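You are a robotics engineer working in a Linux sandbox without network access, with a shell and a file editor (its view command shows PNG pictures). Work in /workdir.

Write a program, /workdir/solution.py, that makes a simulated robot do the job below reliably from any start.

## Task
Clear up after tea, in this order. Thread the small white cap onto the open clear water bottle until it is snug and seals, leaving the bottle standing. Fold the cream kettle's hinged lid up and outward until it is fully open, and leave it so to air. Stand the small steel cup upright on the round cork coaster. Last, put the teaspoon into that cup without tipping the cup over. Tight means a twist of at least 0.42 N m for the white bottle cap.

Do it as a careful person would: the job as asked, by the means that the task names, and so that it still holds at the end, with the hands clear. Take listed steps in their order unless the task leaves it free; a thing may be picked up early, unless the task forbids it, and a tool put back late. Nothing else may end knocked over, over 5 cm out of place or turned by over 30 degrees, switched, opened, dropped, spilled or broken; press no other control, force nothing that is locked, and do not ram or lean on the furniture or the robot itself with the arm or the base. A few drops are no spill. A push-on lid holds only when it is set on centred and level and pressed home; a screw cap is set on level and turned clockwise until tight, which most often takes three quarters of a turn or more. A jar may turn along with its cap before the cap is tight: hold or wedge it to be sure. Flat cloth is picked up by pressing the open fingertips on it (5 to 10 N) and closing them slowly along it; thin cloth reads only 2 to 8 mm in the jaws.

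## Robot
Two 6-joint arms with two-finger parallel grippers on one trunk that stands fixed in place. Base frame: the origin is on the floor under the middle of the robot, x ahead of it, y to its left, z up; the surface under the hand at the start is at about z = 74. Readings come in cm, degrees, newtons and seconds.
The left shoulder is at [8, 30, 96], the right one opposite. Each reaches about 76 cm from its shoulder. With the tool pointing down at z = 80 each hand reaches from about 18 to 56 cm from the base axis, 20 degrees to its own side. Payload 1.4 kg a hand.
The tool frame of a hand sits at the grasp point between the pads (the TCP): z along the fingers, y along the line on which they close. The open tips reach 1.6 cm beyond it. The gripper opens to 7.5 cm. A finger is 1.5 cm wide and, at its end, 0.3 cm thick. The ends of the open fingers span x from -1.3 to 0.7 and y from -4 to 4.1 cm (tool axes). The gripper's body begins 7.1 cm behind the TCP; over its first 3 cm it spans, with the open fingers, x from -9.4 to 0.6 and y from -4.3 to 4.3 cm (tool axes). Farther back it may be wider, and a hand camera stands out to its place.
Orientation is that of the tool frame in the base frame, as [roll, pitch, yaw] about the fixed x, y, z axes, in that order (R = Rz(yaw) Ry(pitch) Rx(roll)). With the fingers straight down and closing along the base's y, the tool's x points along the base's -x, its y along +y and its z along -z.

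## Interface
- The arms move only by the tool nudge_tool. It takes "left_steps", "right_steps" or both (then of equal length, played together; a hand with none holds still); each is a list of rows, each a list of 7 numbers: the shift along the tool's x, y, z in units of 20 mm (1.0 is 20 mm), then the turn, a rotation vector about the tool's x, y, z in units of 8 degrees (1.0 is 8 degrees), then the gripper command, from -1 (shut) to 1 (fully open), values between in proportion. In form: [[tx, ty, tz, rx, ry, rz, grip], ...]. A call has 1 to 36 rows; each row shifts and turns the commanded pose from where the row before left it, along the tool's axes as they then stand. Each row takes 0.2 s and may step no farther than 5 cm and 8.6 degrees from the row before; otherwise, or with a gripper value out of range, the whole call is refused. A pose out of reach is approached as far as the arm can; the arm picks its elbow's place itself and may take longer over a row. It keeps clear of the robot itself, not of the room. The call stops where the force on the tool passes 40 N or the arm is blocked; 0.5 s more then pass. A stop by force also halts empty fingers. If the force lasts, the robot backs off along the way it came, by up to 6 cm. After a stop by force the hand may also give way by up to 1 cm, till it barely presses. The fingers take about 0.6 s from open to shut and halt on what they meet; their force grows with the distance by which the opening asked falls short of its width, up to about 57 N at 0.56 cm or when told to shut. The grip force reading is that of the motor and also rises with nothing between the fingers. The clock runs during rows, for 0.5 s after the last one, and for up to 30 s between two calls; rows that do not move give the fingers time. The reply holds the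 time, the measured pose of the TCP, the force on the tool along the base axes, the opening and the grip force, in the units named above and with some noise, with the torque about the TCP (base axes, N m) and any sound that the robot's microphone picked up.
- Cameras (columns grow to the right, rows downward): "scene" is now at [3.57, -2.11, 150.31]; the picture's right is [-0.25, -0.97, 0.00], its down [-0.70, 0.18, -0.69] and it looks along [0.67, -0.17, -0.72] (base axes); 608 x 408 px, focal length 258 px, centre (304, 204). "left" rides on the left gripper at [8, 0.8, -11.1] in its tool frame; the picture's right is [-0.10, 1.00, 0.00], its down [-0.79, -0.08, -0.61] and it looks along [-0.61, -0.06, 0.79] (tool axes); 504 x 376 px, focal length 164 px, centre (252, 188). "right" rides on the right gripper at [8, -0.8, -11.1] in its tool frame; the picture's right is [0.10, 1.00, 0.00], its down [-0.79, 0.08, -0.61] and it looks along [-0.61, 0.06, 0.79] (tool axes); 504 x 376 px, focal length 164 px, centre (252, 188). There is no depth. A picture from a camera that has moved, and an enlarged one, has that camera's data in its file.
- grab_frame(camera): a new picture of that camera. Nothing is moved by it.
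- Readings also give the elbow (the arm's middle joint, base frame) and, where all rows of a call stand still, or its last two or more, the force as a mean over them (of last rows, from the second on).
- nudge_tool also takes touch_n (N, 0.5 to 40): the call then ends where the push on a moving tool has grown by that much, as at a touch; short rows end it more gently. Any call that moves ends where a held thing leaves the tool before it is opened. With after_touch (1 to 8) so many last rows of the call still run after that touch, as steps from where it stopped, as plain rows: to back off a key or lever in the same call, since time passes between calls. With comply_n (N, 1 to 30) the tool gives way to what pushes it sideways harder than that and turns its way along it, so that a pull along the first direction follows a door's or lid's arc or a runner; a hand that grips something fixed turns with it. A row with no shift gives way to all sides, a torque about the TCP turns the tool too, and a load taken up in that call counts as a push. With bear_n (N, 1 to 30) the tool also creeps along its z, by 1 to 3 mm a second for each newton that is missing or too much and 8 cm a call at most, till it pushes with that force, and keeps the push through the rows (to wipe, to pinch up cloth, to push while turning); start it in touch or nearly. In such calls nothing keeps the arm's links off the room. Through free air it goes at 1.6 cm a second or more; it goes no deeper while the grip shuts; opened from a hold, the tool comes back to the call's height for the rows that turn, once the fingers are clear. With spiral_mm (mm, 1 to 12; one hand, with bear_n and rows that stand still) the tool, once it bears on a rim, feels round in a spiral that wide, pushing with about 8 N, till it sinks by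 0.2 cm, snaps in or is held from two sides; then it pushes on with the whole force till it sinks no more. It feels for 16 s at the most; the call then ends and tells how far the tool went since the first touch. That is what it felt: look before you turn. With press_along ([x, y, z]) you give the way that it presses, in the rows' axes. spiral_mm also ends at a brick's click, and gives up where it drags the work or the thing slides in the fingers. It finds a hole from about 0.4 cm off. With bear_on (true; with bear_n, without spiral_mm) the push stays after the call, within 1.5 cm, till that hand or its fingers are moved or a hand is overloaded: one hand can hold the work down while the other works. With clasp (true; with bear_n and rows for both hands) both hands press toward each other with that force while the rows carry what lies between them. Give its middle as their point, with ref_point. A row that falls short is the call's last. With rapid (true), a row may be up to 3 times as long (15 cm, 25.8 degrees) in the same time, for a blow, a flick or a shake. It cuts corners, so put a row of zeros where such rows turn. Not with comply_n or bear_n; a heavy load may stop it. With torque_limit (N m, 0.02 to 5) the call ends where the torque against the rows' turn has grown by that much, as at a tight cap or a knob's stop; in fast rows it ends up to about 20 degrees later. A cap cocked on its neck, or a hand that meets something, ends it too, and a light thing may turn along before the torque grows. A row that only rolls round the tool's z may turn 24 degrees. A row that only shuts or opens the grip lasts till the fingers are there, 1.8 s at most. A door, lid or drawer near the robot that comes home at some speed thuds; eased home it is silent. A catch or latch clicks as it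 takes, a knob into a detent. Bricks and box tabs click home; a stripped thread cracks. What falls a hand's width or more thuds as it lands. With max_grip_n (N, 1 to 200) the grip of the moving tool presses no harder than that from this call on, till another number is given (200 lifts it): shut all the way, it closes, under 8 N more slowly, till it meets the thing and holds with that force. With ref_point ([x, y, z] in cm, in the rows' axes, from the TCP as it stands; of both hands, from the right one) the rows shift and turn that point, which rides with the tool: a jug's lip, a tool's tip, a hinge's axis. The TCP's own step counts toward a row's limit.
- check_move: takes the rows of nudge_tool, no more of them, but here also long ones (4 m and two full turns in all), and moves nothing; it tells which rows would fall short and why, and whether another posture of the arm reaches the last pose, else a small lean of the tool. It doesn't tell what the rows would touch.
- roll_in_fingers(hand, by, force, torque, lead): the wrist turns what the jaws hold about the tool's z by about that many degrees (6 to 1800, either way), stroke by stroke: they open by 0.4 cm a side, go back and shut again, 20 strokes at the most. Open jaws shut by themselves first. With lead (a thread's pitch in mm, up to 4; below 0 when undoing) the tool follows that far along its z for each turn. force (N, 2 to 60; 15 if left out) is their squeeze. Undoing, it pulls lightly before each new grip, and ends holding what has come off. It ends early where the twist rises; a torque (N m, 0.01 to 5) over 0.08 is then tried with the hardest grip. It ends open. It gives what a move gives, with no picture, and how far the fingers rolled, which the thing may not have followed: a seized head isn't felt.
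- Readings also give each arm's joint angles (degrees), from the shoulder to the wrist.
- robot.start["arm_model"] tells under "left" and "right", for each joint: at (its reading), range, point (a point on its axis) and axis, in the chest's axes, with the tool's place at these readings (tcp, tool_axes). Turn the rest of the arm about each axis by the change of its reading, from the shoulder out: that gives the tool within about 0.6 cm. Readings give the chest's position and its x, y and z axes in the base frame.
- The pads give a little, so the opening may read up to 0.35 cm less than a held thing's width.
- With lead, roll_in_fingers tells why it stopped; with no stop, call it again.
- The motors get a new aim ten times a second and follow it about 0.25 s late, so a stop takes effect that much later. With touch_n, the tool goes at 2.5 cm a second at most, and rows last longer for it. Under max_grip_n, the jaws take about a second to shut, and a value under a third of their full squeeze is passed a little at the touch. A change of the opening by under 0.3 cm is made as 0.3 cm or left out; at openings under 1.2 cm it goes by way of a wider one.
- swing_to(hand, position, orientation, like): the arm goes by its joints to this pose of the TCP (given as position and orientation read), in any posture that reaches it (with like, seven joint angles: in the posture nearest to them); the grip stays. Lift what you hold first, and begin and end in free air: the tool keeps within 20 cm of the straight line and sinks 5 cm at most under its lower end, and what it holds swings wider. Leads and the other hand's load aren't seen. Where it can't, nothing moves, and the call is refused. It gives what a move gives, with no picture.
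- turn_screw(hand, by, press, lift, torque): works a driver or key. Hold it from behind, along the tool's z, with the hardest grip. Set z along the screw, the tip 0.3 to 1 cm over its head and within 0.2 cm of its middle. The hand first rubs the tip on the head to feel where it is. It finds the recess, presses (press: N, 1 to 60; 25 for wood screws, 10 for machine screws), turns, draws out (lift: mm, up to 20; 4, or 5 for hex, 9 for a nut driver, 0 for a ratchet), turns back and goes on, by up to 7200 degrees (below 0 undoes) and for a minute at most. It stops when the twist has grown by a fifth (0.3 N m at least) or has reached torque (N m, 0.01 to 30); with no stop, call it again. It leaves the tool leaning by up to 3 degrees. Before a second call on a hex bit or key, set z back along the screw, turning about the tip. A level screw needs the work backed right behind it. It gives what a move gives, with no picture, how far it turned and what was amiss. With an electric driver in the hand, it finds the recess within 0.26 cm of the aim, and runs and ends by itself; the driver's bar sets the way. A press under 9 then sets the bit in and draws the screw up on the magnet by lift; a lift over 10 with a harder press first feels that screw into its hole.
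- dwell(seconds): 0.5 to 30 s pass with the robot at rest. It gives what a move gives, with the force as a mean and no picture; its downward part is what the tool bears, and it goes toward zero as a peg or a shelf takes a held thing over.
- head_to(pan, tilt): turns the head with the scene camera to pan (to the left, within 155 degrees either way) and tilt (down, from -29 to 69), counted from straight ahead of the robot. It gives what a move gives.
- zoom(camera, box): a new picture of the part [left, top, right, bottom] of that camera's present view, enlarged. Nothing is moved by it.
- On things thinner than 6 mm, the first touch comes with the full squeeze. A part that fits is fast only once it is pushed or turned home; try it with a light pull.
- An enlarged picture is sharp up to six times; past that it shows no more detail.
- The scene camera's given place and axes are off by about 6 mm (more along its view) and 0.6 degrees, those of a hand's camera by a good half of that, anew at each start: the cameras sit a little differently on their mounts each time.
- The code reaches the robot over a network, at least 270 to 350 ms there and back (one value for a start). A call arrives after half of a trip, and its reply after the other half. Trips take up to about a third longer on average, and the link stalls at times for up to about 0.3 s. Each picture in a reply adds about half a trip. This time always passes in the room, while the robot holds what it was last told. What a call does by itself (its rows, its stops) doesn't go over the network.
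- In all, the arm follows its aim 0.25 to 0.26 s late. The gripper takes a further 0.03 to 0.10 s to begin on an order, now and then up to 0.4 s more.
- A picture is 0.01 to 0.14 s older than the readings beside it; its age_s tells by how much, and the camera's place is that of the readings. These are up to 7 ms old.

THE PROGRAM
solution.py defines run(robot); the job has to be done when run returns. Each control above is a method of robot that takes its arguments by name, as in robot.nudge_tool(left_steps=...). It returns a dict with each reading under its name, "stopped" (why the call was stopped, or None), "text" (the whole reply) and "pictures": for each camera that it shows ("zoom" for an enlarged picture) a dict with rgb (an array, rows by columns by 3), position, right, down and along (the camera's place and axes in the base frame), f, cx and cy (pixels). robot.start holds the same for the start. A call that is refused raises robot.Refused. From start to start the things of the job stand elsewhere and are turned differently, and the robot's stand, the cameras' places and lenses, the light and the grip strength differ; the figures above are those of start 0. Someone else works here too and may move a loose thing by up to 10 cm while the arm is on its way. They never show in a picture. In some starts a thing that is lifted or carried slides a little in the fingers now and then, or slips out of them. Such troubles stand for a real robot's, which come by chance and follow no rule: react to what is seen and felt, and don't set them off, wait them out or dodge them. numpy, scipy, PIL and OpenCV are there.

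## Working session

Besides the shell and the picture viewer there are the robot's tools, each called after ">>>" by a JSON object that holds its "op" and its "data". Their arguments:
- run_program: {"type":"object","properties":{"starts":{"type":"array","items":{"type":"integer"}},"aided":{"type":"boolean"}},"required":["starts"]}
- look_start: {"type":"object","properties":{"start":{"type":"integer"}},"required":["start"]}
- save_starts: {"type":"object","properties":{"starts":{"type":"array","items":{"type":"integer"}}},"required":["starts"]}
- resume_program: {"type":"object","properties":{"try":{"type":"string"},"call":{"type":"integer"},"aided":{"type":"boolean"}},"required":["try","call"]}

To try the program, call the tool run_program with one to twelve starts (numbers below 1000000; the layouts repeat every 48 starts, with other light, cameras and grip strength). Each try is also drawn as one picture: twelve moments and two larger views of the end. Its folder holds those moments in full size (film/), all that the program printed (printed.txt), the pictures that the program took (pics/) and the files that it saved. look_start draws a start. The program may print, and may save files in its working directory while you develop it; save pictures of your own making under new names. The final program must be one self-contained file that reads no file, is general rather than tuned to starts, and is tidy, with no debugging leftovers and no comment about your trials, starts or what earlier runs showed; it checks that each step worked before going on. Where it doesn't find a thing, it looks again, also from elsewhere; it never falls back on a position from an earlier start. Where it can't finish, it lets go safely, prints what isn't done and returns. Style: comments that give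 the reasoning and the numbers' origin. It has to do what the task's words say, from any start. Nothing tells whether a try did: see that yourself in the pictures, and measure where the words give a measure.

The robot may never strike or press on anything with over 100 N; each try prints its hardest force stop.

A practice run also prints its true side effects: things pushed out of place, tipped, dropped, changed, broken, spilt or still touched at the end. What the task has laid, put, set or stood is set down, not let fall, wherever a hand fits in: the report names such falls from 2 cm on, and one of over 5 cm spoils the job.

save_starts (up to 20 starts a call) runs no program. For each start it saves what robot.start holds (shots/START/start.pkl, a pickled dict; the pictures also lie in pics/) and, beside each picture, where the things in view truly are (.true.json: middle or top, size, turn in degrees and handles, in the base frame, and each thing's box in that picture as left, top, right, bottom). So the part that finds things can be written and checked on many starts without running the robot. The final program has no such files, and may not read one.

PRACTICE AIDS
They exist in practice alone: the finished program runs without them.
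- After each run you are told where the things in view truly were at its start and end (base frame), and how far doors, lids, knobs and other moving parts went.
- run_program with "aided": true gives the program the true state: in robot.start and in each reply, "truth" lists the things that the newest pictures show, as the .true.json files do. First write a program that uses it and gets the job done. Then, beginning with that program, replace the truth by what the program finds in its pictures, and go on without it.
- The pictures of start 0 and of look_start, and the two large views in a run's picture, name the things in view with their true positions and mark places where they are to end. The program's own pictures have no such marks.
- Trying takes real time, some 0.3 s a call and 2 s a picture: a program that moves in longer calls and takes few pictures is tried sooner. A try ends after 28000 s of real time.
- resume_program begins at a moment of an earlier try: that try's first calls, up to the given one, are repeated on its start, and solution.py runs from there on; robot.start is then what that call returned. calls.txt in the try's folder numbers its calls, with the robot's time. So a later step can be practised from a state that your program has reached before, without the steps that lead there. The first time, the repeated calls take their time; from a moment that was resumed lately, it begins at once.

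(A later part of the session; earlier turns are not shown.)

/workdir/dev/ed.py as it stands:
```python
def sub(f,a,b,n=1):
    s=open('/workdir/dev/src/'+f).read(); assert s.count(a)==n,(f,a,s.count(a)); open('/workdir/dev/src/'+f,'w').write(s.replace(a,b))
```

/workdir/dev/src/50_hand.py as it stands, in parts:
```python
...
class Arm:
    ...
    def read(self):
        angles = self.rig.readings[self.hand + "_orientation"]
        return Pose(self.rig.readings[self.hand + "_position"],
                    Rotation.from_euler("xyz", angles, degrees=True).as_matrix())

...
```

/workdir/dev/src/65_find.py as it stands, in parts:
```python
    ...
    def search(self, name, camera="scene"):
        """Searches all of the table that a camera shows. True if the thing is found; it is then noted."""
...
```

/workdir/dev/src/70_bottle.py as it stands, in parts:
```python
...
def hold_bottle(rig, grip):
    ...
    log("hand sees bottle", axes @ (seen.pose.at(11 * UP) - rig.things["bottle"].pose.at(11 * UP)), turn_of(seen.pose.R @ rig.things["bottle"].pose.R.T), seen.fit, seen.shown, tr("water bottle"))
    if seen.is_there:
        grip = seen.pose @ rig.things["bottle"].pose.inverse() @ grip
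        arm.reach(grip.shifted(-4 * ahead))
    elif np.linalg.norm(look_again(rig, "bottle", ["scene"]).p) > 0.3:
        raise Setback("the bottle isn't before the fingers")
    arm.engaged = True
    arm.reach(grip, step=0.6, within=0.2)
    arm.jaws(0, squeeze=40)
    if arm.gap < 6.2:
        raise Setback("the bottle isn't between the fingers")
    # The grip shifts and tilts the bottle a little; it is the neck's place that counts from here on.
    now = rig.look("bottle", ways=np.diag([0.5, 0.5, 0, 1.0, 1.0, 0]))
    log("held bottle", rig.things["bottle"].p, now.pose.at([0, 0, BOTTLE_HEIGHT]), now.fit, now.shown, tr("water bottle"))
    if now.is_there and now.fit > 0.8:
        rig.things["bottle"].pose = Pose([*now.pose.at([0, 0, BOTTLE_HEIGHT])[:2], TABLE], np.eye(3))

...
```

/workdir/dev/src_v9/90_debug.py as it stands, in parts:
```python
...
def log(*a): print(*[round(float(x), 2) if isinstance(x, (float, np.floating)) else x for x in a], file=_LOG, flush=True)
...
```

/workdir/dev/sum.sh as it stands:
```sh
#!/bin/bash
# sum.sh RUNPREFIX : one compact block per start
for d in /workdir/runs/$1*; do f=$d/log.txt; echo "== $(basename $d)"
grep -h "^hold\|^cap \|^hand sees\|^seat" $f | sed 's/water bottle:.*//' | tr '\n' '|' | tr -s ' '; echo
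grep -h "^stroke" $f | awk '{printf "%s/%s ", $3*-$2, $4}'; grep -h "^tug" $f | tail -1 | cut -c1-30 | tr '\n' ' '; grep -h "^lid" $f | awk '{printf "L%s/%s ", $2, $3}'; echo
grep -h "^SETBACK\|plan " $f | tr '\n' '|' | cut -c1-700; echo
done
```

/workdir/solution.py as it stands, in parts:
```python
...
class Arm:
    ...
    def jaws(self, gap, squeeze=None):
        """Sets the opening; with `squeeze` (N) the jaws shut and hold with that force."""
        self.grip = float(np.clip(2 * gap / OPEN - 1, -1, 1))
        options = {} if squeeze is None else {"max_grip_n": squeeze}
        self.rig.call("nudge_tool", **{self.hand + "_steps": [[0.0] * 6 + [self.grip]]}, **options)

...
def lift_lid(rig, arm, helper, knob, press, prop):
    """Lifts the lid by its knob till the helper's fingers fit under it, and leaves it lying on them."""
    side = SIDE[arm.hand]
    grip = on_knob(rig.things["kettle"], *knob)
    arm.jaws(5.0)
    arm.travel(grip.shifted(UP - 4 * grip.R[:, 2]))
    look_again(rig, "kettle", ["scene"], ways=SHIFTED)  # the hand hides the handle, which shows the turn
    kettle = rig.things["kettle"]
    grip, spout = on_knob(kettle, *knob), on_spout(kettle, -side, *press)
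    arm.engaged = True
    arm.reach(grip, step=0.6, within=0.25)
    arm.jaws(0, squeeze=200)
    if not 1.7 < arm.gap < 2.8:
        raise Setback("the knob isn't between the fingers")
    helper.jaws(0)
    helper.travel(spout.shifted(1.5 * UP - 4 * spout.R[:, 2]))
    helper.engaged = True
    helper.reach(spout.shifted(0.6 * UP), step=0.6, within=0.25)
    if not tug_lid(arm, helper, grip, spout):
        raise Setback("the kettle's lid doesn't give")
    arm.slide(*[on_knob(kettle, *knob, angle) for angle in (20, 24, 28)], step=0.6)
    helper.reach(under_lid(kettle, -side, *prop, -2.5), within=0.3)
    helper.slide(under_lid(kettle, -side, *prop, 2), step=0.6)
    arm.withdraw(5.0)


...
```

>>> {"op": "run_program", "data": {"starts": [55,67,64,66,51,69], "aided": true}}

```text
start 55: the program ran to its end; ended at 507 s after 314 calls; force stops 0; side effects: none; picture: runs/047_start55/film.png
truly, at the start (base frame, cm): water bottle middle [47.9, 19.0, 82.9], turned 147.0 degrees; kettle lid middle [69.5, -4.9, 93.9], turned to -0.0 degrees (shut 0.0, open 82.0); steel cup middle [57.3, -26.0, 76.6], turned 154.0 degrees; coaster middle [54.8, -2.4, 74.3], turned 3.0 degrees; teaspoon middle [30.5, -10.5, 74.7], turned -151.0 degrees; white bottle cap middle [59.2, 21.0, 74.8], turned -180.0 degrees; battery middle [60.5, -51.0, 74.5], turned 90.0 degrees; battery middle [63.0, -51.0, 74.5], turned -100.0 degrees; wipe pack lid middle [74.5, 41.5, 79.0], turned to -0.0 degrees (shut 0.0, open 150.0); used battery box middle [58.0, -60.5, 76.2], turned -180.0 degrees; wet wipe pack middle [74.5, 41.5, 76.6], turned 112.0 degrees; kettle switch middle [74.7, -14.7, 76.2], turned to -0.0 degrees (shut 0.0, open 14.0); kettle middle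 [72.3, -5.0, 83.8], turned 0.0 degrees; drying cloth middle [77.9, -37.2, 74.1], its own corners [[88.5, -21.3, 74.2], [62.9, -26.3, 74.5], [67.7, -52.2, 74.1], [93.2, -47.1, 74.3]], 100% lying open
truly, at the end (base frame, cm): water bottle middle [47.9, 19.2, 82.9], turned 142.0 degrees; kettle lid middle [74.7, -5.3, 99.6], turned to 81.7 degrees (shut 0.0, open 82.0); steel cup middle [54.7, -2.9, 77.2], turned -131.0 degrees; coaster middle [54.8, -2.4, 74.3], turned 3.0 degrees; teaspoon middle [54.9, 0.0, 79.4], turned -91.0 degrees; white bottle cap middle [47.9, 19.2, 91.3], turned 134.0 degrees; used battery box middle [58.0, -60.5, 76.2], turned -180.0 degrees
truly, parts that move: kettle lid turns from 0 (shut) to 82 (open) degrees: -0 at the start, -0 to 82 on the way, 81.7 at the end; wipe pack lid turns from 0 (shut) to 150 (open) degrees: -0 at the start, -0 to -0 on the way, -0 at the end; kettle switch turns from 0 (shut) to 14 (open) degrees: -0 at the start, -0 to -0 on the way, 0 at the end
All is done.

start 67: the program ran to its end; ended at 495 s after 298 calls; force stops 0; side effects: none; picture: runs/047_start67/film.png
truly, at the start (base frame, cm): water bottle middle [50.1, 8.7, 82.9], turned -3.0 degrees; kettle lid middle [69.9, -9.9, 93.9], turned to -0.0 degrees (shut 0.0, open 82.0); steel cup middle [50.6, -29.4, 76.6], turned 163.0 degrees; coaster middle [54.4, -10.0, 74.3], turned 105.0 degrees; teaspoon middle [39.5, -9.9, 74.7], turned -146.0 degrees; white bottle cap middle [59.6, 16.0, 74.8], turned -180.0 degrees; battery middle [60.5, -56.0, 74.5], turned 90.0 degrees; wipe pack lid middle [74.5, 36.5, 79.0], turned to -0.0 degrees (shut 0.0, open 150.0); wet wipe pack middle [74.5, 36.5, 76.6],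 turned 112.0 degrees; battery middle [63.0, -56.0, 74.5], turned -100.0 degrees; kettle middle [72.7, -10.0, 83.8], turned 0.0 degrees; kettle switch middle [75.1, -19.7, 76.2], turned to -0.0 degrees (shut 0.0, open 14.0); used battery box middle [58.0, -65.5, 76.2], turned -180.0 degrees; drying cloth middle [77.9, -42.2, 74.1], its own corners [[88.5, -26.3, 74.2], [62.9, -31.3, 74.5], [67.7, -57.2, 74.1], [93.2, -52.1, 74.3]], 100% lying open
truly, at the end (base frame, cm): water bottle middle [50.1, 8.9, 82.9], turned -3.0 degrees; kettle lid middle [74.9, -10.2, 99.6], turned to 81.7 degrees (shut 0.0, open 82.0); steel cup middle [54.5, -9.7, 77.2], turned 165.0 degrees; coaster middle [54.4, -10.0, 74.3], turned 105.0 degrees; teaspoon middle [54.6, -6.8, 79.4], turned -90.0 degrees; white bottle cap middle [50.1, 8.9, 91.3], turned 113.0 degrees; battery middle [60.5, -56.0, 74.5], turned 90.0 degrees
truly, parts that move: kettle lid turns from 0 (shut) to 82 (open) degrees: -0 at the start, -0 to 82 on the way, 81.7 at the end; wipe pack lid turns from 0 (shut) to 150 (open) degrees: -0 at the start, -0 to -0 on the way, -0 at the end; kettle switch turns from 0 (shut) to 14 (open) degrees: -0 at the start, -0 to -0 on the way, 0 at the end
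All is done.

start 64: the program ran to its end; ended at 504 s after 309 calls; force stops 0; side effects: none; picture: runs/047_start64/film.png
truly, at the start (base frame, cm): water bottle middle [42.7, 22.8, 82.9], turned -26.0 degrees; kettle lid middle [66.3, -1.1, 93.9], turned to -0.0 degrees (shut 0.0, open 82.0); steel cup middle [47.1, -15.2, 76.6], turned 126.0 degrees; coaster middle [49.0, 3.3, 74.3], turned -126.0 degrees; teaspoon middle [35.8, -5.8, 74.7], turned -83.0 degrees; white bottle cap middle [56.0, 24.8, 74.8], turned -180.0 degrees; battery middle [65.5, -51.0, 74.5], turned 90.0 degrees; battery middle [68.0, -51.0, 74.5], turned -100.0 degrees; kettle switch middle [71.5, -10.9, 76.2], turned to -0.0 degrees (shut 0.0, open 14.0); used battery box middle [63.0, -60.5, 76.2], turned -180.0 degrees; kettle middle [69.1, -1.2, 83.8], turned 0.0 degrees
truly, at the end (base frame, cm): water bottle middle [43.3, 22.9, 82.9], turned -38.0 degrees; kettle lid middle [71.2, -1.4, 99.6], turned to 81.8 degrees (shut 0.0, open 82.0); steel cup middle [48.6, 3.7, 77.2], turned 127.0 degrees; coaster middle [49.0, 3.3, 74.3], turned -126.0 degrees; teaspoon middle [49.3, 6.5, 79.4], turned -106.0 degrees; white bottle cap middle [43.3, 22.9, 91.3], turned 55.0 degrees
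truly, parts that move: kettle lid turns from 0 (shut) to 82 (open) degrees: -0 at the start, -0 to 82 on the way, 81.8 at the end; kettle switch turns from 0 (shut) to 14 (open) degrees: -0 at the start, -0 to -0 on the way, 0 at the end; wipe pack lid turns from 0 (shut) to 150 (open) degrees: -0 at the start, -0 to -0 on the way, -0 at the end
All is done.

start 66: the program ran to its end; ended at 514 s after 323 calls; force stops 0; side effects: none; picture: runs/047_start66/film.png
truly, at the start (base frame, cm): water bottle middle [54.4, 11.1, 82.9], turned -65.0 degrees; kettle lid middle [72.6, -9.9, 93.9], turned to -0.0 degrees (shut 0.0, open 82.0); steel cup middle [57.0, -30.0, 76.6], turned -120.0 degrees; coaster middle [54.2, -13.9, 74.3], turned 81.0 degrees; teaspoon middle [37.7, -5.7, 74.7], turned 166.0 degrees; white bottle cap middle [62.3, 16.0, 74.8], turned -180.0 degrees; battery middle [60.5, -56.0, 74.5], turned 90.0 degrees; wipe pack lid middle [74.5, 36.5, 79.0], turned to -0.0 degrees (shut 0.0, open 150.0); wet wipe pack middle [74.5, 36.5, 76.6], turned 112.0 degrees; battery middle [63.0, -56.0, 74.5], turned -100.0 degrees; kettle middle [75.4, -10.0, 83.8], turned 0.0 degrees; kettle switch middle [77.8, -19.7, 76.2], turned to -0.0 degrees (shut 0.0, open 14.0); used battery box middle [58.0, -65.5, 76.2], turned -180.0 degrees; drying cloth middle [77.9, -42.2, 74.1], its own corners [[88.5, -26.3, 74.2], [62.9, -31.3, 74.5], [67.7, -57.2, 74.1], [93.2, -52.1, 74.3]], 100% lying open
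truly, at the end (base frame, cm): water bottle middle [55.0, 11.7, 82.9], turned -81.0 degrees; kettle lid middle [77.7, -10.2, 99.6], turned to 81.9 degrees (shut 0.0, open 82.0); steel cup middle [53.8, -13.7, 77.2], turned -119.0 degrees; coaster middle [54.2, -13.9, 74.3], turned 81.0 degrees; teaspoon middle [56.3, -15.2, 79.4], turned 147.0 degrees; white bottle cap middle [55.0, 11.7, 91.3], turned -177.0 degrees
truly, parts that move: kettle lid turns from 0 (shut) to 82 (open) degrees: -0 at the start, -0 to 82 on the way, 81.9 at the end; wipe pack lid turns from 0 (shut) to 150 (open) degrees: -0 at the start, -0 to -0 on the way, -0 at the end; kettle switch turns from 0 (shut) to 14 (open) degrees: -0 at the start, -0 to -0 on the way, 0 at the end
All is done.

start 51: the program ran to its end; ended at 501 s after 317 calls; force stops 0; side effects: none; picture: runs/047_start51/film.png
truly, at the start (base frame, cm): water bottle middle [41.3, 8.6, 82.9], turned 54.0 degrees; kettle lid middle [64.5, 8.1, 93.9], turned to -0.0 degrees (shut 0.0, open 82.0); steel cup middle [55.5, -23.4, 76.6], turned 111.0 degrees; coaster middle [51.3, -4.7, 74.3], turned 46.0 degrees; teaspoon middle [42.8, -16.1, 74.7], turned 101.0 degrees; white bottle cap middle [38.8, 19.2, 74.8], turned -135.0 degrees; wipe pack lid middle [37.5, 53.8, 79.0], turned to -0.0 degrees (shut 0.0, open 150.0); wet wipe pack middle [37.4, 53.7, 76.6], turned 157.0 degrees; steel flask middle [63.0, 52.9, 84.6], turned 105.0 degrees; kettle middle [66.5, 10.1, 83.8], turned 45.0 degrees; blue bottle cap middle [76.1, 32.2, 89.8], turned -135.0 degrees; frosted bottle middle [76.1, 32.2, 82.1], turned -135.0 degrees; white strainer collar middle [55.5, 64.5, 75.8], turned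 -135.0 degrees; crumpled wipe middle [48.7, 71.2, 74.8], its own corners [[51.7, 77.5, 74.5], [43.8, 73.5, 75.0], [44.7, 64.2, 74.9], [55.6, 76.0, 74.3]], 51% lying open; kettle switch middle [75.0, 4.9, 76.2], turned to -0.0 degrees (shut 0.0, open 14.0)
truly, at the end (base frame, cm): water bottle middle [41.2, 8.8, 82.9], turned 52.0 degrees; kettle lid middle [68.0, 11.6, 99.6], turned to 82.0 degrees (shut 0.0, open 82.0); steel cup middle [51.1, -4.9, 77.2], turned 112.0 degrees; coaster middle [51.3, -4.7, 74.3], turned 46.0 degrees; teaspoon middle [53.6, -6.4, 79.4], turned 148.0 degrees; wipe pack lid middle [37.5, 53.8, 79.0], turned to -0.0 degrees (shut 0.0, open 150.0); wet wipe pack middle [37.4, 53.7, 76.6], turned 157.0 degrees; white bottle cap middle [41.2, 8.8, 91.3], turned 40.0 degrees; steel flask middle [63.0, 52.9, 84.6], turned 105.0 degrees
truly, parts that move: kettle lid turns from 0 (shut) to 82 (open) degrees: -0 at the start, -0 to 82 on the way, 82 at the end; wipe pack lid turns from 0 (shut) to 150 (open) degrees: -0 at the start, -0 to -0 on the way, -0 at the end; kettle switch turns from 0 (shut) to 14 (open) degrees: -0 at the start, -0 to -0 on the way, 0 at the end
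All is done.

start 69: the program ran to its end; ended at 485 s after 310 calls; force stops 0; side effects: none; picture: runs/047_start69/film.png
truly, at the start (base frame, cm): water bottle middle [44.6, 7.3, 82.9], turned 152.0 degrees; kettle lid middle [64.6, 8.1, 93.9], turned to -0.0 degrees (shut 0.0, open 82.0); steel cup middle [59.2, -20.6, 76.6], turned -69.0 degrees; coaster middle [50.3, -3.2, 74.3], turned -55.0 degrees; teaspoon middle [33.9, -6.5, 74.7], turned -58.0 degrees; white bottle cap middle [38.9, 19.1, 74.8], turned -135.0 degrees; wipe pack lid middle [37.5, 53.8, 79.0], turned to -0.0 degrees (shut 0.0, open 150.0); wet wipe pack middle [37.4, 53.7, 76.6], turned 157.0 degrees; steel flask middle [63.0, 52.9, 84.6], turned 105.0 degrees; kettle middle [66.6, 10.0, 83.8], turned 45.0 degrees; blue bottle cap middle [76.2, 32.2, 89.8], turned -135.0 degrees; frosted bottle middle [76.2, 32.2, 82.1], turned -135.0 degrees; white strainer collar middle [55.5, 64.5, 75.8], turned -135.0 degrees; crumpled wipe middle [48.7, 71.2, 74.8], its own corners [[51.7, 77.5, 74.5], [43.8, 73.5, 75.0], [44.7, 64.2, 74.9], [55.6, 76.0, 74.3]], 51% lying open
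truly, at the end (base frame, cm): water bottle middle [45.2, 7.4, 82.9], turned 150.0 degrees; kettle lid middle [67.9, 11.5, 99.6], turned to 82.0 degrees (shut 0.0, open 82.0); steel cup middle [50.2, -3.2, 77.2], turned -41.0 degrees; coaster middle [50.3, -3.2, 74.3], turned -55.0 degrees; teaspoon middle [50.8, -0.3, 79.4], turned -107.0 degrees; wipe pack lid middle [37.5, 53.8, 79.0], turned to -0.0 degrees (shut 0.0, open 150.0); wet wipe pack middle [37.4, 53.7, 76.6], turned 157.0 degrees; white bottle cap middle [45.2, 7.4, 91.3], turned 155.0 degrees; steel flask middle [63.0, 52.9, 84.6], turned 105.0 degrees; white strainer collar middle [55.5, 64.5, 75.8], turned -135.0 degrees
truly, parts that move: kettle lid turns from 0 (shut) to 82 (open) degrees: -0 at the start, -0 to 82 on the way, 82 at the end; wipe pack lid turns from 0 (shut) to 150 (open) degrees: -0 at the start, -0 to -0 on the way, -0 at the end; kettle switch turns from 0 (shut) to 14 (open) degrees: -0 at the start, -0 to -0 on the way, 0 at the end
All is done.
```

```bash
cd /workdir && dev/sum.sh 047
```

```text
== 047_start51
hold 78.0 85.0 11.4 1.21 -0.83 cap [ 50. 5. -40. -145.]|hand sees bottle [-0.31 0.16 0.05] [-1.16 0.28 -0. ] 0.92 0.92 |seat 60 [-0.21 0.11 -0.87]|
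104.23/0.14 104.34/0.14 104.26/0.13 104.56/0.11 30.12/0.77 4.44/0.83 tug 20.0 2.95 2.26 None L76.0/0.27 L64.0/0.27 L82.0/0.84 L82.0/0.84 L82.0/0.84 
cup plan right -30.0 0.0 -1.0 0.0 2.85|spoon plan right 180.0 0.0 150.0 3.1|

== 047_start55
hold 38.0 91.0 12.7 1.49 -0.86 cap [ -30. 15. 25. -100.]|hand sees bottle [-1.08 -0.03 -0.76] [ 0.62 0.91 -0. ] 0.61 0.79 |seat 60 [ 0.06 0.1 -0.97]|
124.21/0.12 124.48/0.12 124.89/0.1 75.6/0.72 4.76/0.77 tug 24.0 4.69 2.19 None L76.0/0.32 L76.0/0.32 L82.0/0.89 L82.0/0.89 L82.0/0.89 
cup plan right 45.0 0.0 1.0 75.0 2.85|spoon plan right 180.0 0.0 -90.0 1.56|

== 047_start64
hold 14.0 85.0 11.4 1.33 -1.02 cap [ 80. 0. 75. -50.]|hand sees bottle [-0.32 -0.64 0.4 ] [ 0.47 -0.86 -0. ] 0.81 0.86 |seat 120 [ 0.21 0.1 -1. ]|
123.73/0.07 124.73/0.09 124.55/0.11 74.73/0.78 13.24/0.73 tug 22.0 4.95 2.17 None L80.0/0.2 L80.0/0.2 L82.0/0.89 L82.0/0.89 L82.0/0.88 
cup plan right -60.0 0.0 -1.0 0.0 2.68|spoon plan right 180.0 0.0 -105.0 3.1|

== 047_start66
hold 102.0 91.0 12.7 1.27 0.37 cap [-80. 45. 30. -90.]|hand sees bottle [-0.33 0.19 0.21] [0.39 0.04 0. ] 0.78 0.69 |seat 300 [-0.38 0.16 -0.88]|
119.47/0.08 119.63/0.06 119.28/0.07 92.29/0.91 6.39/0.81 tug 22.0 3.04 2.2 None L62.0/0.25 L62.0/0.25 L82.0/0.92 L82.0/0.92 L82.0/0.92 
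cup plan right -60.0 0.0 -1.0 0.0 2.85|spoon plan right 180.0 0.0 150.0 3.1|

== 047_start67
hold 78.0 91.0 12.7 1.0 -0.83 cap [ 0. 20. 30. -85.]|hand sees bottle [-0.09 0.28 0.25] [-0.47 0.25 -0. ] 0.82 0.83 |seat 60 [ 0.04 0.05 -0.98]|
114.64/0.12 114.77/0.04 115.16/0.08 99.29/0.81 4.9/0.8 tug 20.0 4.13 2.19 None L68.0/0.31 L68.0/0.31 L80.0/0.9 L80.0/0.9 L80.0/0.9 
cup plan right -90.0 0.0 -1.0 0.0 2.33|spoon plan right 180.0 0.0 -90.0 1.18|

== 047_start69
hold 86.0 91.0 12.7 1.41 -1.0 cap [ 10. 10. 30. -90.]|hand sees bottle [-0.57 0.18 0.18] [ 0.53 -0.03 0. ] 0.74 0.62 |seat 60 [-0.09 0.1 -0.85]|
119.4/0.14 119.41/0.06 119.79/0.09 78.85/0.86 4.46/0.82 tug 20.0 3.74 2.27 None L78.0/0.28 L78.0/0.28 L84.0/0.87 L84.0/0.87 L84.0/0.85 
cup plan right -75.0 0.0 -1.0 30.0 2.85|spoon plan right 180.0 0.0 -105.0 2.04|
```

```bash
cd /workdir && for s in 64 66; do echo == $s; grep -h "water bottle:" runs/047_start$s/log.txt | sed 's/white bottle cap.*//' | awk '{k=$1" "$2; match($0,/water bottle:.*/); print k, substr($0,RSTART)}' | head -24; done; grep -n "hand sees" -B8 -A12 runs/047_start66/log.txt | cut -c1-230
```

```text
== 64
found bottle water bottle:[42.7, 22.8, 82.9] y-26.0 t0
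spot bottle water bottle:[42.7, 22.8, 82.9] y-26.0 t0
again bottle water bottle:[42.7, 22.8, 82.9] y-26.0 t0
hand sees water bottle:[42.7, 22.8, 82.9] y-26.0 t0
held bottle water bottle:[42.7, 22.9, 83.0] y-26.0 t1
stroke -1.0 water bottle:[42.9, 23.0, 83.0] y-26.0 t0 
stroke -1.0 water bottle:[43.0, 22.9, 83.0] y-27.0 t0 
stroke -1.0 water bottle:[43.1, 22.9, 83.0] y-26.0 t1 
stroke -1.0 water bottle:[43.2, 22.6, 83.0] y-29.0 t1 
stroke -1.0 water bottle:[43.3, 22.9, 83.0] y-38.0 t0 
spot bottle water bottle:[43.3, 22.9, 82.9] y-38.0 t0
spot bottle water bottle:[43.3, 22.9, 82.9] y-38.0 t0
spot bottle water bottle:[43.3, 22.9, 82.9] y-38.0 t0
spot bottle water bottle:[43.3, 22.9, 82.9] y-38.0 t0
== 66
found bottle water bottle:[54.4, 11.1, 82.9] y-65.0 t0
spot bottle water bottle:[54.4, 11.1, 82.9] y-65.0 t0
again bottle water bottle:[54.4, 11.1, 82.9] y-65.0 t0
hand sees water bottle:[54.4, 11.1, 82.9] y-65.0 t0
held bottle water bottle:[54.4, 11.1, 83.0] y-65.0 t0
stroke -1.0 water bottle:[54.5, 11.1, 83.0] y-65.0 t0 
stroke -1.0 water bottle:[54.5, 11.2, 83.0] y-66.0 t0 
stroke -1.0 water bottle:[54.4, 11.2, 83.0] y-65.0 t0 
stroke -1.0 water bottle:[55.0, 11.8, 83.0] y-81.0 t0 
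stroke -1.0 water bottle:[55.0, 11.7, 83.0] y-81.0 t0 
spot bottle water bottle:[55.0, 11.7, 82.9] y-81.0 t0
spot bottle water bottle:[55.0, 11.7, 82.9] y-81.0 t0
spot bottle water bottle:[55.0, 11.7, 82.9] y-81.0 t0
spot bottle water bottle:[55.0, 11.7, 82.9] y-81.0 t0
33-STEP screw the cap onto the bottle
34-hold 102.0 91.0 12.7 1.27 0.37 cap [-80.  45.  30. -90.]
35-  #57 91.8 r n=1 [ 28.01 -38.18  97.26] F [-1.8, 1.2, -0.5] T [0.06, -0.02, 0.03] g 7.49 0.0  
36-  #58 100.0 r n=36 [56.44  4.78 94.95] F [-7.4, -3.5, -0.5] T [0.02, -0.06, -0.08] g 7.49 0.2  
37-  #59 101.8 r n=5 [56.39  3.52 86.4 ] F [0.7, 1.1, -0.5] T [0.03, -0.05, -0.03] g 7.49 0.1  
38-again bottle scene [54.6  11.34 74.  ] [54.6  11.34 74.  ] 0.92 1.0 water bottle:[54.4, 11.1, 82.9] y-65.0 t0
39-  #61 103.8 r n=3 [55.51  6.87 86.59] F [-14.3, -6.0, 5.7] T [0.0, -0.1, 0.0] g 7.49 0.1  
40-  #62 104.9 r n=1 [55.59  6.77 86.62] F [-5.7, -2.6, 3.0] T [-0.05, -0.01, -0.01] g 7.49 0.2  
41:hand sees bottle [-0.33  0.19  0.21] [0.39 0.04 0.  ] 0.78 0.69 water bottle:[54.4, 11.1, 82.9] y-65.0 t0
42-  #65 106.9 r n=1 [55.26  6.41 86.22] F [3.9, 1.3, -1.2] T [0.01, 0.03, -0.02] g 7.49 0.1  
43-  #66 108.0 r n=1 [55.61  6.44 87.13] F [-8.6, -2.5, 2.6] T [0.03, -0.04, -0.01] g 7.49 0.0  
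44-  #67 109.0 r n=1 [55.53  6.37 86.53] F [8.7, 2.7, -3.6] T [-0.01, 0.05, -0.01] g 7.49 0.1  
45-  #68 111.2 r n=7 [54.5  10.32 86.71] F [-7.7, -4.4, 2.9] T [0.01, -0.01, 0.06] g 7.49 0.0  
46-  #69 113.0 r n=1 [54.52 10.34 86.72] F [0.5, -0.6, 1.7] T [-0.06, 0.07, 0.12] g 6.54 31.7 {'max_grip_n': 40} 
47-held bottle [54.6  11.34 74.  ] [54.57 11.32 91.9 ] 0.88 0.78 water bottle:[54.4, 11.1, 83.0] y-65.0 t0
48-  #71 114.6 l n=1 [27.18 38.3  96.82] F [-1.7, -0.6, -0.1] T [-0.02, 0.0, 0.02] g 6.5 0.1  
49-  #72 121.0 l n=28 [62.73 17.25 82.19] F [-12.8, 1.3, 0.4] T [0.02, -0.02, 0.08] g 6.5 0.0  
50-  #73 122.1 l n=1 [62.43 17.46 81.88] F [-8.6, -0.1, -0.2] T [0.05, -0.07, 0.0] g 6.5 0.1  
51-again cap left [62.48 16.37 74.  ] [62.53 16.37 74.  ] 1.0 1.0 white bottle cap:[62.3, 16.0, 74.8] y-180.0 t0
52-  #76 124.4 l n=2 [62.08 17.35 78.27] F [-1.7, -0.8, 0.0] T [-0.04, 0.03, 0.0] g 6.5 0.0  
53-  #77 125.5 l n=1 [62.22 17.33 78.09] F [3.5, -0.4, -0.4] T [0.0, 0.03, -0.05] g 6.5 0.1  
```

```bash
cd /workdir && for s in 66 64; do echo == $s; n=$(grep -n "^stroke" runs/047_start$s/log.txt | tail -1 | cut -d: -f1); sed -n "$((n-24)),$((n+3))p" runs/047_start$s/log.txt | cut -c1-200; done
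```

```text
== 66
  #170 263.9 l n=4 [53.65 11.17 92.52] F [3.7, -3.2, 4.0] T [-0.05, 0.08, 0.06] g 4.22 44.2  
  #171 265.3 l n=3 [53.56 11.27 92.52] F [4.4, -2.8, 3.8] T [-0.01, 0.23, 0.12] g 4.22 44.2  
  #172 266.8 l n=3 [53.57 11.41 92.53] F [4.9, -2.5, 3.7] T [-0.03, 0.29, 0.06] g 4.22 44.4  
  #173 268.2 l n=3 [53.56 11.53 92.53] F [4.2, -2.5, 3.2] T [-0.07, 0.27, 0.08] g 4.22 44.2  
  #174 269.7 l n=3 [53.57 11.63 92.47] F [-1.0, -0.4, 2.5] T [-0.1, 0.19, 0.13] g 4.22 44.2  
  #175 271.1 l n=3 [53.62 11.75 92.47] F [2.7, -0.7, 3.0] T [-0.07, 0.18, 0.09] g 4.22 44.4  
  #176 272.5 l n=3 [53.66 11.86 92.39] F [-4.4, 0.1, 0.9] T [-0.14, -0.02, 0.21] g 4.22 44.0  
  #177 274.0 l n=3 [53.7  11.92 92.32] F [-7.5, 0.6, 1.6] T [-0.14, 0.04, 0.49] g 4.22 44.6  
  #178 275.2 l n=2 [53.86 12.08 92.35] F [-7.3, 0.8, 1.5] T [-0.06, -0.11, 0.58] g 4.22 44.4  
  #179 276.4 l n=2 [53.88 12.13 92.34] F [-4.3, -0.7, 1.6] T [-0.12, -0.03, 0.66] g 4.22 43.8  
  #180 277.5 l n=1 [53.97 12.21 92.34] F [-6.1, -0.6, 1.4] T [-0.17, -0.03, 0.68] g 4.22 44.6  
  #181 278.5 l n=1 [54.07 12.31 92.33] F [-2.9, -0.8, 2.0] T [-0.21, 0.03, 0.68] g 4.22 44.3  
  #182 279.6 l n=1 [54.07 12.33 92.3 ] F [-3.8, -1.1, 1.5] T [-0.21, 0.01, 0.66] g 4.22 44.3  
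  #183 280.6 l n=1 [54.15 12.4  92.32] F [-1.7, -0.1, 2.4] T [-0.22, 0.07, 0.55] g 4.22 44.5  
  #184 282.3 l n=2 [54.16 12.44 92.3 ] F [-3.7, 0.4, 1.0] T [-0.23, 0.03, 0.36] g 4.22 44.7  
  #185 284.1 l n=2 [54.38 12.5  92.25] F [-5.0, -0.5, 1.1] T [-0.12, -0.05, 0.62] g 4.22 44.3  
  #186 285.1 l n=1 [54.55 12.69 92.25] F [2.2, -2.4, 2.6] T [-0.13, 0.08, 0.91] g 4.22 44.4  
stroke -1.0 92.29 0.91 [ 0.44  0.5  -0.32] 4.22 water bottle:[55.0, 11.8, 83.0] y-81.0 t0 white bottle cap:[55.0, 11.8, 91.3] y-172.0 t0
  #187 286.2 l n=1 [54.51 12.55 92.29] F [-0.3, 0.1, 0.4] T [0.01, -0.1, 0.24] g 4.22 44.2  
  #188 287.2 l n=1 [54.49 12.6  92.24] F [0.8, -0.6, 2.1] T [-0.04, -0.03, 0.05] g 5.59 0.0  
  #189 291.4 l n=16 [53.73 10.91 92.58] F [-7.6, 6.8, -3.2] T [-0.06, -0.07, -0.09] g 5.59 0.1  
  #190 292.4 l n=1 [53.66 10.81 92.51] F [-5.2, 3.7, -0.8] T [0.0, -0.03, 0.01] g 5.59 0.0  
  #191 294.0 l n=1 [53.54 11.03 92.5 ] F [-4.3, 3.2, 0.0] T [0.01, -0.05, 0.0] g 4.18 43.3 {'max_grip_n': 45} 
  #192 295.7 l n=4 [53.55 11.43 92.44] F [3.4, -5.1, 4.5] T [0.16, 0.24, 0.81] g 4.18 43.7  
stroke -1.0 6.39 0.81 [-0.11  0.51 -0.13] 4.18 water bottle:[55.0, 11.7, 83.0] y-81.0 t0 white bottle cap:[55.0, 11.8, 91.3] y-178.0 t0
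  #193 296.7 l n=1 [53.54 11.56 92.5 ] F [-1.0, -1.1, 1.5] T [0.07, 0.07, 0.28] g 4.18 44.5  
  #194 297.9 l n=1 [53.52 11.52 92.49] F [0.7, -0.7, 1.3] T [-0.04, -0.01, 0.06] g 5.59 0.1  
  #195 300.2 l n=7 [49.15  9.38 97.57] F [7.1, -4.5, 0.5] T [-0.06, 0.0, -0.05] g 5.59 0.2  
== 64
  #161 255.9 l n=1 [43.85 22.39 92.56] F [2.1, -1.4, 0.8] T [-0.02, 0.02, 0.0] g 5.6 0.0  
  #162 257.4 l n=1 [44.08 22.36 92.58] F [3.4, -1.7, 0.2] T [0.01, 0.07, 0.02] g 4.2 43.3 {'max_grip_n': 45} 
  #163 259.1 l n=4 [43.99 22.25 92.51] F [-7.3, 0.9, -0.4] T [0.02, -0.36, 0.13] g 4.2 43.4  
  #164 260.6 l n=3 [43.97 22.27 92.51] F [-5.0, -0.6, 0.0] T [-0.11, -0.27, 0.08] g 4.2 43.4  
  #165 262.0 l n=3 [43.89 22.34 92.48] F [-5.6, 0.8, -0.1] T [-0.21, -0.06, 0.1] g 4.2 44.1  
  #166 263.6 l n=3 [43.87 22.38 92.48] F [-4.2, 1.3, 1.0] T [-0.19, -0.08, 0.1] g 4.2 43.5  
  #167 265.1 l n=3 [43.82 22.43 92.5 ] F [-5.0, -0.2, 1.5] T [-0.17, -0.16, 0.07] g 4.2 42.7  
  #168 266.5 l n=3 [43.72 22.51 92.46] F [-4.3, 1.4, 0.9] T [-0.18, 0.01, 0.12] g 4.2 43.5  
  #169 268.0 l n=3 [43.66 22.53 92.45] F [-4.9, 2.3, -0.1] T [-0.18, -0.06, 0.31] g 4.2 44.0  
  #170 269.5 l n=3 [43.63 22.57 92.44] F [-6.4, 1.4, -0.2] T [-0.1, -0.12, 0.45] g 4.2 43.7  
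  #171 270.8 l n=2 [43.64 22.53 92.45] F [-6.2, 1.8, -0.3] T [-0.14, -0.18, 0.56] g 4.22 44.0  
  #172 272.1 l n=2 [43.66 22.48 92.47] F [-0.9, 1.4, 2.1] T [-0.09, -0.09, 0.7] g 4.22 44.0  
  #173 273.3 l n=1 [43.67 22.46 92.49] F [2.7, -0.7, 2.5] T [-0.18, 0.08, 0.7] g 4.22 43.9  
  #174 274.3 l n=1 [43.68 22.37 92.48] F [0.2, -2.0, 2.2] T [-0.02, 0.01, 0.68] g 4.22 43.9  
  #175 275.4 l n=1 [43.57 22.41 92.48] F [-3.8, -0.4, -0.1] T [0.03, -0.02, 0.78] g 4.22 44.1  
stroke -1.0 74.73 0.78 [-0.13 -0.4  -0.07] 4.22 water bottle:[43.2, 22.6, 83.0] y-29.0 t1 white bottle cap:[43.2, 22.4, 91.4] y64.0 t1
  #176 276.5 l n=1 [43.55 22.36 92.49] F [0.4, 0.7, 1.1] T [-0.28, 0.06, 0.09] g 4.22 44.1  
  #177 277.8 l n=1 [43.5  22.22 92.48] F [0.0, 0.0, -0.3] T [-0.02, 0.05, 0.04] g 5.62 0.1  
  #178 281.3 l n=13 [43.93 22.35 92.57] F [-1.4, -0.5, -1.2] T [-0.04, -0.03, -0.09] g 5.62 0.0  
  #179 282.4 l n=1 [43.94 22.38 92.57] F [3.2, -0.9, 0.3] T [0.01, 0.03, -0.03] g 5.62 0.0  
  #180 283.8 l n=1 [44.1  22.37 92.6 ] F [5.6, -1.1, 0.5] T [0.05, 0.15, -0.05] g 4.2 41.7 {'max_grip_n': 45} 
  #181 285.6 l n=4 [44.09 22.24 92.51] F [-6.3, 0.4, 0.3] T [-0.04, 0.02, 0.53] g 4.2 42.2  
  #182 287.1 l n=2 [44.11 22.32 92.51] F [-7.0, 0.4, -0.6] T [-0.08, -0.16, 0.45] g 4.2 42.2  
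  #183 288.4 l n=2 [44.14 22.35 92.51] F [-4.8, -0.3, 2.0] T [0.06, -0.2, 0.73] g 4.2 41.6  
stroke -1.0 13.24 0.73 [ 0.29 -0.2  -0.04] 4.2 water bottle:[43.3, 22.9, 83.0] y-38.0 t0 white bottle cap:[43.3, 22.9, 91.3] y54.0 t0
  #184 289.6 l n=1 [44.21 22.28 92.53] F [-3.6, 0.2, -0.6] T [-0.02, -0.17, 0.11] g 4.2 42.6  
  #185 290.9 l n=1 [44.21 22.16 92.56] F [1.0, 0.2, -0.4] T [-0.03, 0.01, -0.01] g 5.6 0.1  
  #186 293.2 l n=7 [44.03 22.22 99.62] F [-9.0, 1.3, -4.6] T [0.01, -0.07, -0.02] g 5.6 0.0  
```

```bash
cd /workdir && cat > dev/t45.py <<'E'
import glob,re,sys
for d in sorted(glob.glob('runs/03[1-4]_*')+glob.glob('runs/04[0567]_*')):
    try: L=open(d+'/log.txt').read().split('\n')
    except: continue
    ys=[];tw=[];g=None
    for l in L:
        m=re.search(r'water bottle:\[([^\]]*)\] y(\S+)',l)
        if m: ys.append((float(m[2]),[float(v) for v in m[1].split(',')]))
        if l.startswith('stroke'): tw.append(l.split()[3])
        m=re.search(r" r n=1 .* g (\S+) (\S+) \{'max_grip_n': 40",l)
        if m: g=m[1],m[2]
    m=[re.search(r" l n=1 .* g (\S+) (\S+) \{'max_grip_n': 45",l) for l in L]; m=[x[2] for x in m if x]
    if ys and tw:
        dy=(ys[-1][0]-ys[0][0]+180)%360-180
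        hold=[l for l in L if l.startswith('hold')][0].split()[1:4]
        print(d[5:],'dyaw',dy,'shift',[round(a-b,1) for a,b in zip(ys[-1][1],ys[0][1])][:2],tw[-2:],'rgrip',g,'lgrip',m[-1:],hold)
E
python3 dev/t45.py
```

```text
031_start0 dyaw 0.0 shift [-0.3, 0.4] ['0.72', '0.83'] rgrip ('6.57', '35.0') lgrip ['42.8'] ['94.0', '85.0', '11.4']
031_start1 dyaw 6.0 shift [-0.2, -0.2] ['0.78', '0.75'] rgrip ('6.5', '34.0') lgrip ['42.9'] ['30.0', '91.0', '12.7']
031_start2 dyaw 8.0 shift [-0.2, 0.1] ['0.74', '0.88'] rgrip ('6.44', '31.9') lgrip ['40.1'] ['46.0', '91.0', '12.7']
031_start6 dyaw 1.0 shift [0.3, 0.1] ['0.72', '0.77'] rgrip ('6.5', '29.5') lgrip ['41.5'] ['54.0', '91.0', '12.7']
031_start7 dyaw 10.0 shift [0.5, 0.2] ['0.75', '0.85'] rgrip ('6.52', '31.4') lgrip ['44.1'] ['38.0', '91.0', '12.7']
031_start8 dyaw 5.0 shift [0.2, -0.2] ['0.75', '0.87'] rgrip ('6.4', '34.3') lgrip ['42.8'] ['14.0', '91.0', '12.7']
032_start10 dyaw -1.0 shift [0.1, -0.1] ['0.75', '0.9'] rgrip ('6.34', '34.0') lgrip ['41.9'] ['38.0', '91.0', '12.7']
032_start13 dyaw -4.0 shift [0.1, 0.1] ['0.72', '0.78'] rgrip ('6.42', '31.6') lgrip ['40.8'] ['78.0', '91.0', '12.7']
032_start14 dyaw -1.0 shift [0.2, -0.2] ['0.82', '0.84'] rgrip ('6.29', '35.6') lgrip ['50.6'] ['30.0', '79.0', '10.0']
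032_start15 dyaw -4.0 shift [0.2, -0.1] ['0.76', '0.86'] rgrip ('6.42', '34.9') lgrip ['44.1'] ['30.0', '91.0', '12.7']
032_start16 dyaw -1.0 shift [0.3, 0.0] ['0.74', '0.81'] rgrip ('6.41', '32.3') lgrip ['41.6'] ['22.0', '79.0', '10.0']
032_start9 dyaw -1.0 shift [0.2, -0.3] ['0.78', '0.81'] rgrip ('6.46', '34.9') lgrip ['45.6'] ['-2.0', '79.0', '10.0']
034_start15 dyaw -2.0 shift [-0.1, -0.2] ['0.74', '0.86'] rgrip ('6.45', '34.8') lgrip ['43.3'] ['30.0', '91.0', '12.7']
034_start17 dyaw 2.0 shift [-0.1, -0.1] ['0.75', '0.79'] rgrip ('6.5', '36.9') lgrip ['50.1'] ['102.0', '85.0', '11.4']
034_start18 dyaw 7.0 shift [0.1, 0.5] ['0.74', '0.85'] rgrip ('6.53', '31.5') lgrip ['42.8'] ['102.0', '91.0', '12.7']
034_start19 dyaw 3.0 shift [0.1, 0.4] ['0.75', '0.74'] rgrip ('6.48', '31.0') lgrip ['42.8'] ['78.0', '91.0', '12.7']
034_start20 dyaw -1.0 shift [0.2, 0.2] ['0.72', '0.87'] rgrip ('6.48', '32.6') lgrip ['39.7'] ['70.0', '85.0', '11.4']
034_start21 dyaw -2.0 shift [0.5, 0.0] ['0.77', '0.87'] rgrip ('6.44', '36.0') lgrip ['50.1'] ['86.0', '91.0', '12.7']
040_start22 dyaw -1.0 shift [0.1, 0.2] ['0.75', '0.76'] rgrip ('6.41', '31.3') lgrip ['42.8'] ['54.0', '85.0', '10.6']
040_start23 dyaw -7.0 shift [0.2, 0.2] ['0.77', '0.77'] rgrip ('6.43', '35.1') lgrip ['40.1'] ['38.0', '91.0', '12.7']
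040_start24 dyaw -5.0 shift [0.4, 0.2] ['0.8', '0.77'] rgrip ('6.44', '33.9') lgrip ['39.3'] ['78.0', '91.0', '12.7']
040_start25 dyaw -3.0 shift [0.1, -0.1] ['0.77', '0.79'] rgrip ('6.57', '32.9') lgrip ['41.9'] ['14.0', '91.0', '12.7']
040_start26 dyaw -1.0 shift [-0.1, 0.1] ['0.76', '0.82'] rgrip ('6.44', '32.3') lgrip ['41.5'] ['118.0', '79.0', '10.0']
040_start27 dyaw -1.0 shift [0.2, -0.2] ['0.78', '0.85'] rgrip ('6.42', '36.7') lgrip ['50.0'] ['6.0', '79.0', '9.2']
045_start28 dyaw -5.0 shift [-0.1, 0.2] ['0.76', '0.78'] rgrip ('6.47', '31.0') lgrip ['44.1'] ['110.0', '85.0', '11.4']
045_start29 dyaw -10.0 shift [0.5, 0.3] ['0.76', '0.76'] rgrip ('6.5', '33.1') lgrip ['40.7'] ['54.0', '79.0', '10.0']
045_start30 dyaw 0.0 shift [0.0, 0.0] ['0.76', '0.78'] rgrip ('6.47', '32.5') lgrip ['41.5'] ['70.0', '91.0', '12.7']
045_start31 dyaw -1.0 shift [0.2, 0.3] ['0.81', '0.8'] rgrip ('6.48', '38.1') lgrip ['40.6'] ['78.0', '91.0', '12.7']
045_start32 dyaw -1.0 shift [0.0, 0.1] ['0.75', '0.89'] rgrip ('6.57', '34.3') lgrip ['42.7'] ['54.0', '91.0', '12.7']
045_start33 dyaw -1.0 shift [0.2, -0.3] ['0.85', '0.82'] rgrip ('6.48', '33.6') lgrip ['41.8'] ['38.0', '79.0', '10.0']
046_start15 dyaw -4.0 shift [0.0, 0.0] ['0.77', '0.8'] rgrip ('6.42', '34.7') lgrip ['43.3'] ['30.0', '91.0', '12.7']
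046_start16 dyaw -1.0 shift [0.1, 0.0] ['0.74', '0.76'] rgrip ('6.41', '32.1') lgrip ['41.6'] ['22.0', '79.0', '10.0']
046_start17 dyaw 0.0 shift [0.0, 0.3] ['0.75', '0.79'] rgrip ('6.5', '36.4') lgrip ['49.6'] ['102.0', '85.0', '11.4']
046_start18 dyaw -1.0 shift [0.2, 0.3] ['0.74', '0.75'] rgrip ('6.53', '33.1') lgrip ['45.4'] ['102.0', '91.0', '12.7']
046_start34 dyaw 4.0 shift [-0.1, -0.2] ['0.76', '0.81'] rgrip ('6.48', '34.6') lgrip ['40.3'] ['30.0', '91.0', '12.7']
046_start35 dyaw 2.0 shift [0.1, 0.3] ['0.72', '0.83'] rgrip ('6.46', '32.5') lgrip ['40.7'] ['118.0', '79.0', '10.0']
047_start51 dyaw -2.0 shift [-0.1, 0.2] ['0.77', '0.83'] rgrip ('6.36', '33.3') lgrip ['40.0'] ['78.0', '85.0', '11.4']
047_start55 dyaw -5.0 shift [0.0, 0.2] ['0.72', '0.77'] rgrip ('6.48', '30.8') lgrip ['44.0'] ['38.0', '91.0', '12.7']
047_start64 dyaw -12.0 shift [0.6, 0.1] ['0.78', '0.73'] rgrip ('6.52', '29.9') lgrip ['41.7'] ['14.0', '85.0', '11.4']
047_start66 dyaw -16.0 shift [0.6, 0.6] ['0.91', '0.81'] rgrip ('6.54', '31.7') lgrip ['43.3'] ['102.0', '91.0', '12.7']
047_start67 dyaw 0.0 shift [0.0, 0.2] ['0.81', '0.8'] rgrip ('6.48', '31.1') lgrip ['44.6'] ['78.0', '91.0', '12.7']
047_start69 dyaw -2.0 shift [0.6, 0.1] ['0.86', '0.82'] rgrip ('6.5', '36.5') lgrip ['50.2'] ['86.0', '91.0', '12.7']
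```

```bash
cd /workdir && for s in 66 64 69; do echo == $s; grep " r n=" runs/047_start$s/log.txt | awk '/max_grip_n.: 40/{c=4} c-->0' | cut -c1-170; done; grep -il "crush\|dent\|spoil\|squash" runs/*/printed.txt runs/*/calls.txt 2>/dev/null | head; ls runs | head -60 | tr '\n' ' '; grep -n "max_grip_n\|squeeze" dev/e*.py | head -30
```

```text
== 66
  #69 113.0 r n=1 [54.52 10.34 86.72] F [0.5, -0.6, 1.7] T [-0.06, 0.07, 0.12] g 6.54 31.7 {'max_grip_n': 40} 
  #196 301.2 r n=1 [55.14 10.56 86.71] F [-5.8, -2.6, 3.0] T [-0.02, 0.0, -0.04] g 6.38 32.8  
  #197 302.7 r n=1 [55.13 10.54 86.59] F [0.2, 0.7, 0.2] T [0.02, 0.0, 0.03] g 7.49 0.2  
  #198 304.9 r n=7 [56.44  3.58 86.28] F [2.5, 1.1, -0.2] T [-0.02, 0.01, -0.07] g 7.49 0.0  
== 64
  #65 111.2 r n=1 [43.27 21.97 85.97] F [-0.6, -0.8, 2.4] T [-0.04, 0.11, -0.01] g 6.52 29.9 {'max_grip_n': 40} 
  #187 294.2 r n=1 [43.47 21.88 85.95] F [1.0, 1.9, 1.7] T [-0.04, -0.06, -0.06] g 6.37 30.1  
  #188 295.5 r n=1 [43.47 21.88 85.93] F [0.3, 1.7, 0.2] T [0.05, 0.0, -0.05] g 7.47 0.0  
  #189 297.8 r n=7 [36.63 20.18 85.95] F [2.1, 6.1, -2.9] T [-0.14, 0.02, 0.06] g 7.47 0.0  
== 69
  #66 103.3 r n=1 [44.23  6.02 86.71] F [1.7, 0.2, 0.1] T [0.02, 0.04, 0.0] g 6.5 36.5 {'max_grip_n': 40} 
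  #184 275.9 r n=1 [44.76  6.08 86.64] F [-1.8, -0.9, 0.8] T [0.06, 0.03, -0.08] g 6.5 36.1  
  #185 277.2 r n=1 [44.75  6.1  86.65] F [-0.5, 0.3, -0.9] T [0.02, -0.03, -0.03] g 7.49 0.1  
  #186 279.5 r n=7 [43.98 -0.95 85.89] F [3.3, 2.9, -2.8] T [-0.06, 0.07, -0.09] g 7.49 0.0  
002_start1 004_start1 005_start1 006_start0 007_start0 007_start2 008_start5 009_start3 010_start49 010_start55 010_start58 010_start60 010_start63 010_start69 010_start76 010_start83 011_start0 012_start0 012_start5 013_start0 014_start0 015_start0 015_start11 016_start4 016_start6 017_start4 017_start6 018_start4 018_start6 019_start18 019_start20 019_start28 019_start35 020_start28 021_start18 021_start28 022_start18 022_start28 023_start0 023_start1 023_start3 024_start10 024_start11 024_start12 024_start13 024_start2 024_start3 024_start4 024_start5 024_start6 024_start7 024_start8 024_start9 025_start35 026_start11 026_start12 026_start2 026_start3 026_start4 026_start5 dev/e5.py:30:            arm.jaws(0,squeeze=25)
dev/e8.py:7:        hold_bottle(rig); rig.arms['right'].jaws(0,squeeze=40)
dev/e8.py:37:            arm.jaws(0,squeeze=45)
dev/e9.py:18:        arm.jaws(5); arm.travel(g.shifted(-4*g.R[:,2]+1*UP)); arm.reach(g,step=0.6,within=0.25); arm.jaws(0,squeeze=200)
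```

```bash
cd /workdir && cp -r dev/src dev/src_v10 && python3 - <<'E'
exec(open('dev/ed.py').read())
sub('70_bottle.py','arm.jaws(0, squeeze=40)','arm.jaws(0, squeeze=200)')
E
echo 'STEPS = STEPS[:1]' > dev/x44.py && dev/build.sh dev/x44.py && grep -n "squeeze=" solution.py
```

```text
1820 solution.py
770:    def jaws(self, gap, squeeze=None):
1289:    arm.jaws(0, squeeze=200)
1333:    take(rig, arm, "cap", pinch(rig.things["cap"].p + 0.2 * UP, heading, lean), 6.5, CAP_WIDTHS, squeeze=45)
1356:    arm.jaws(0, squeeze=45)
1522:    arm.jaws(0, squeeze=200)
1616:    take(rig, arm, "cup", grip, 3.0, THIN, squeeze=25)
1670:    take(rig, arm, "spoon", grip, 3.0, THIN, squeeze=25)
```

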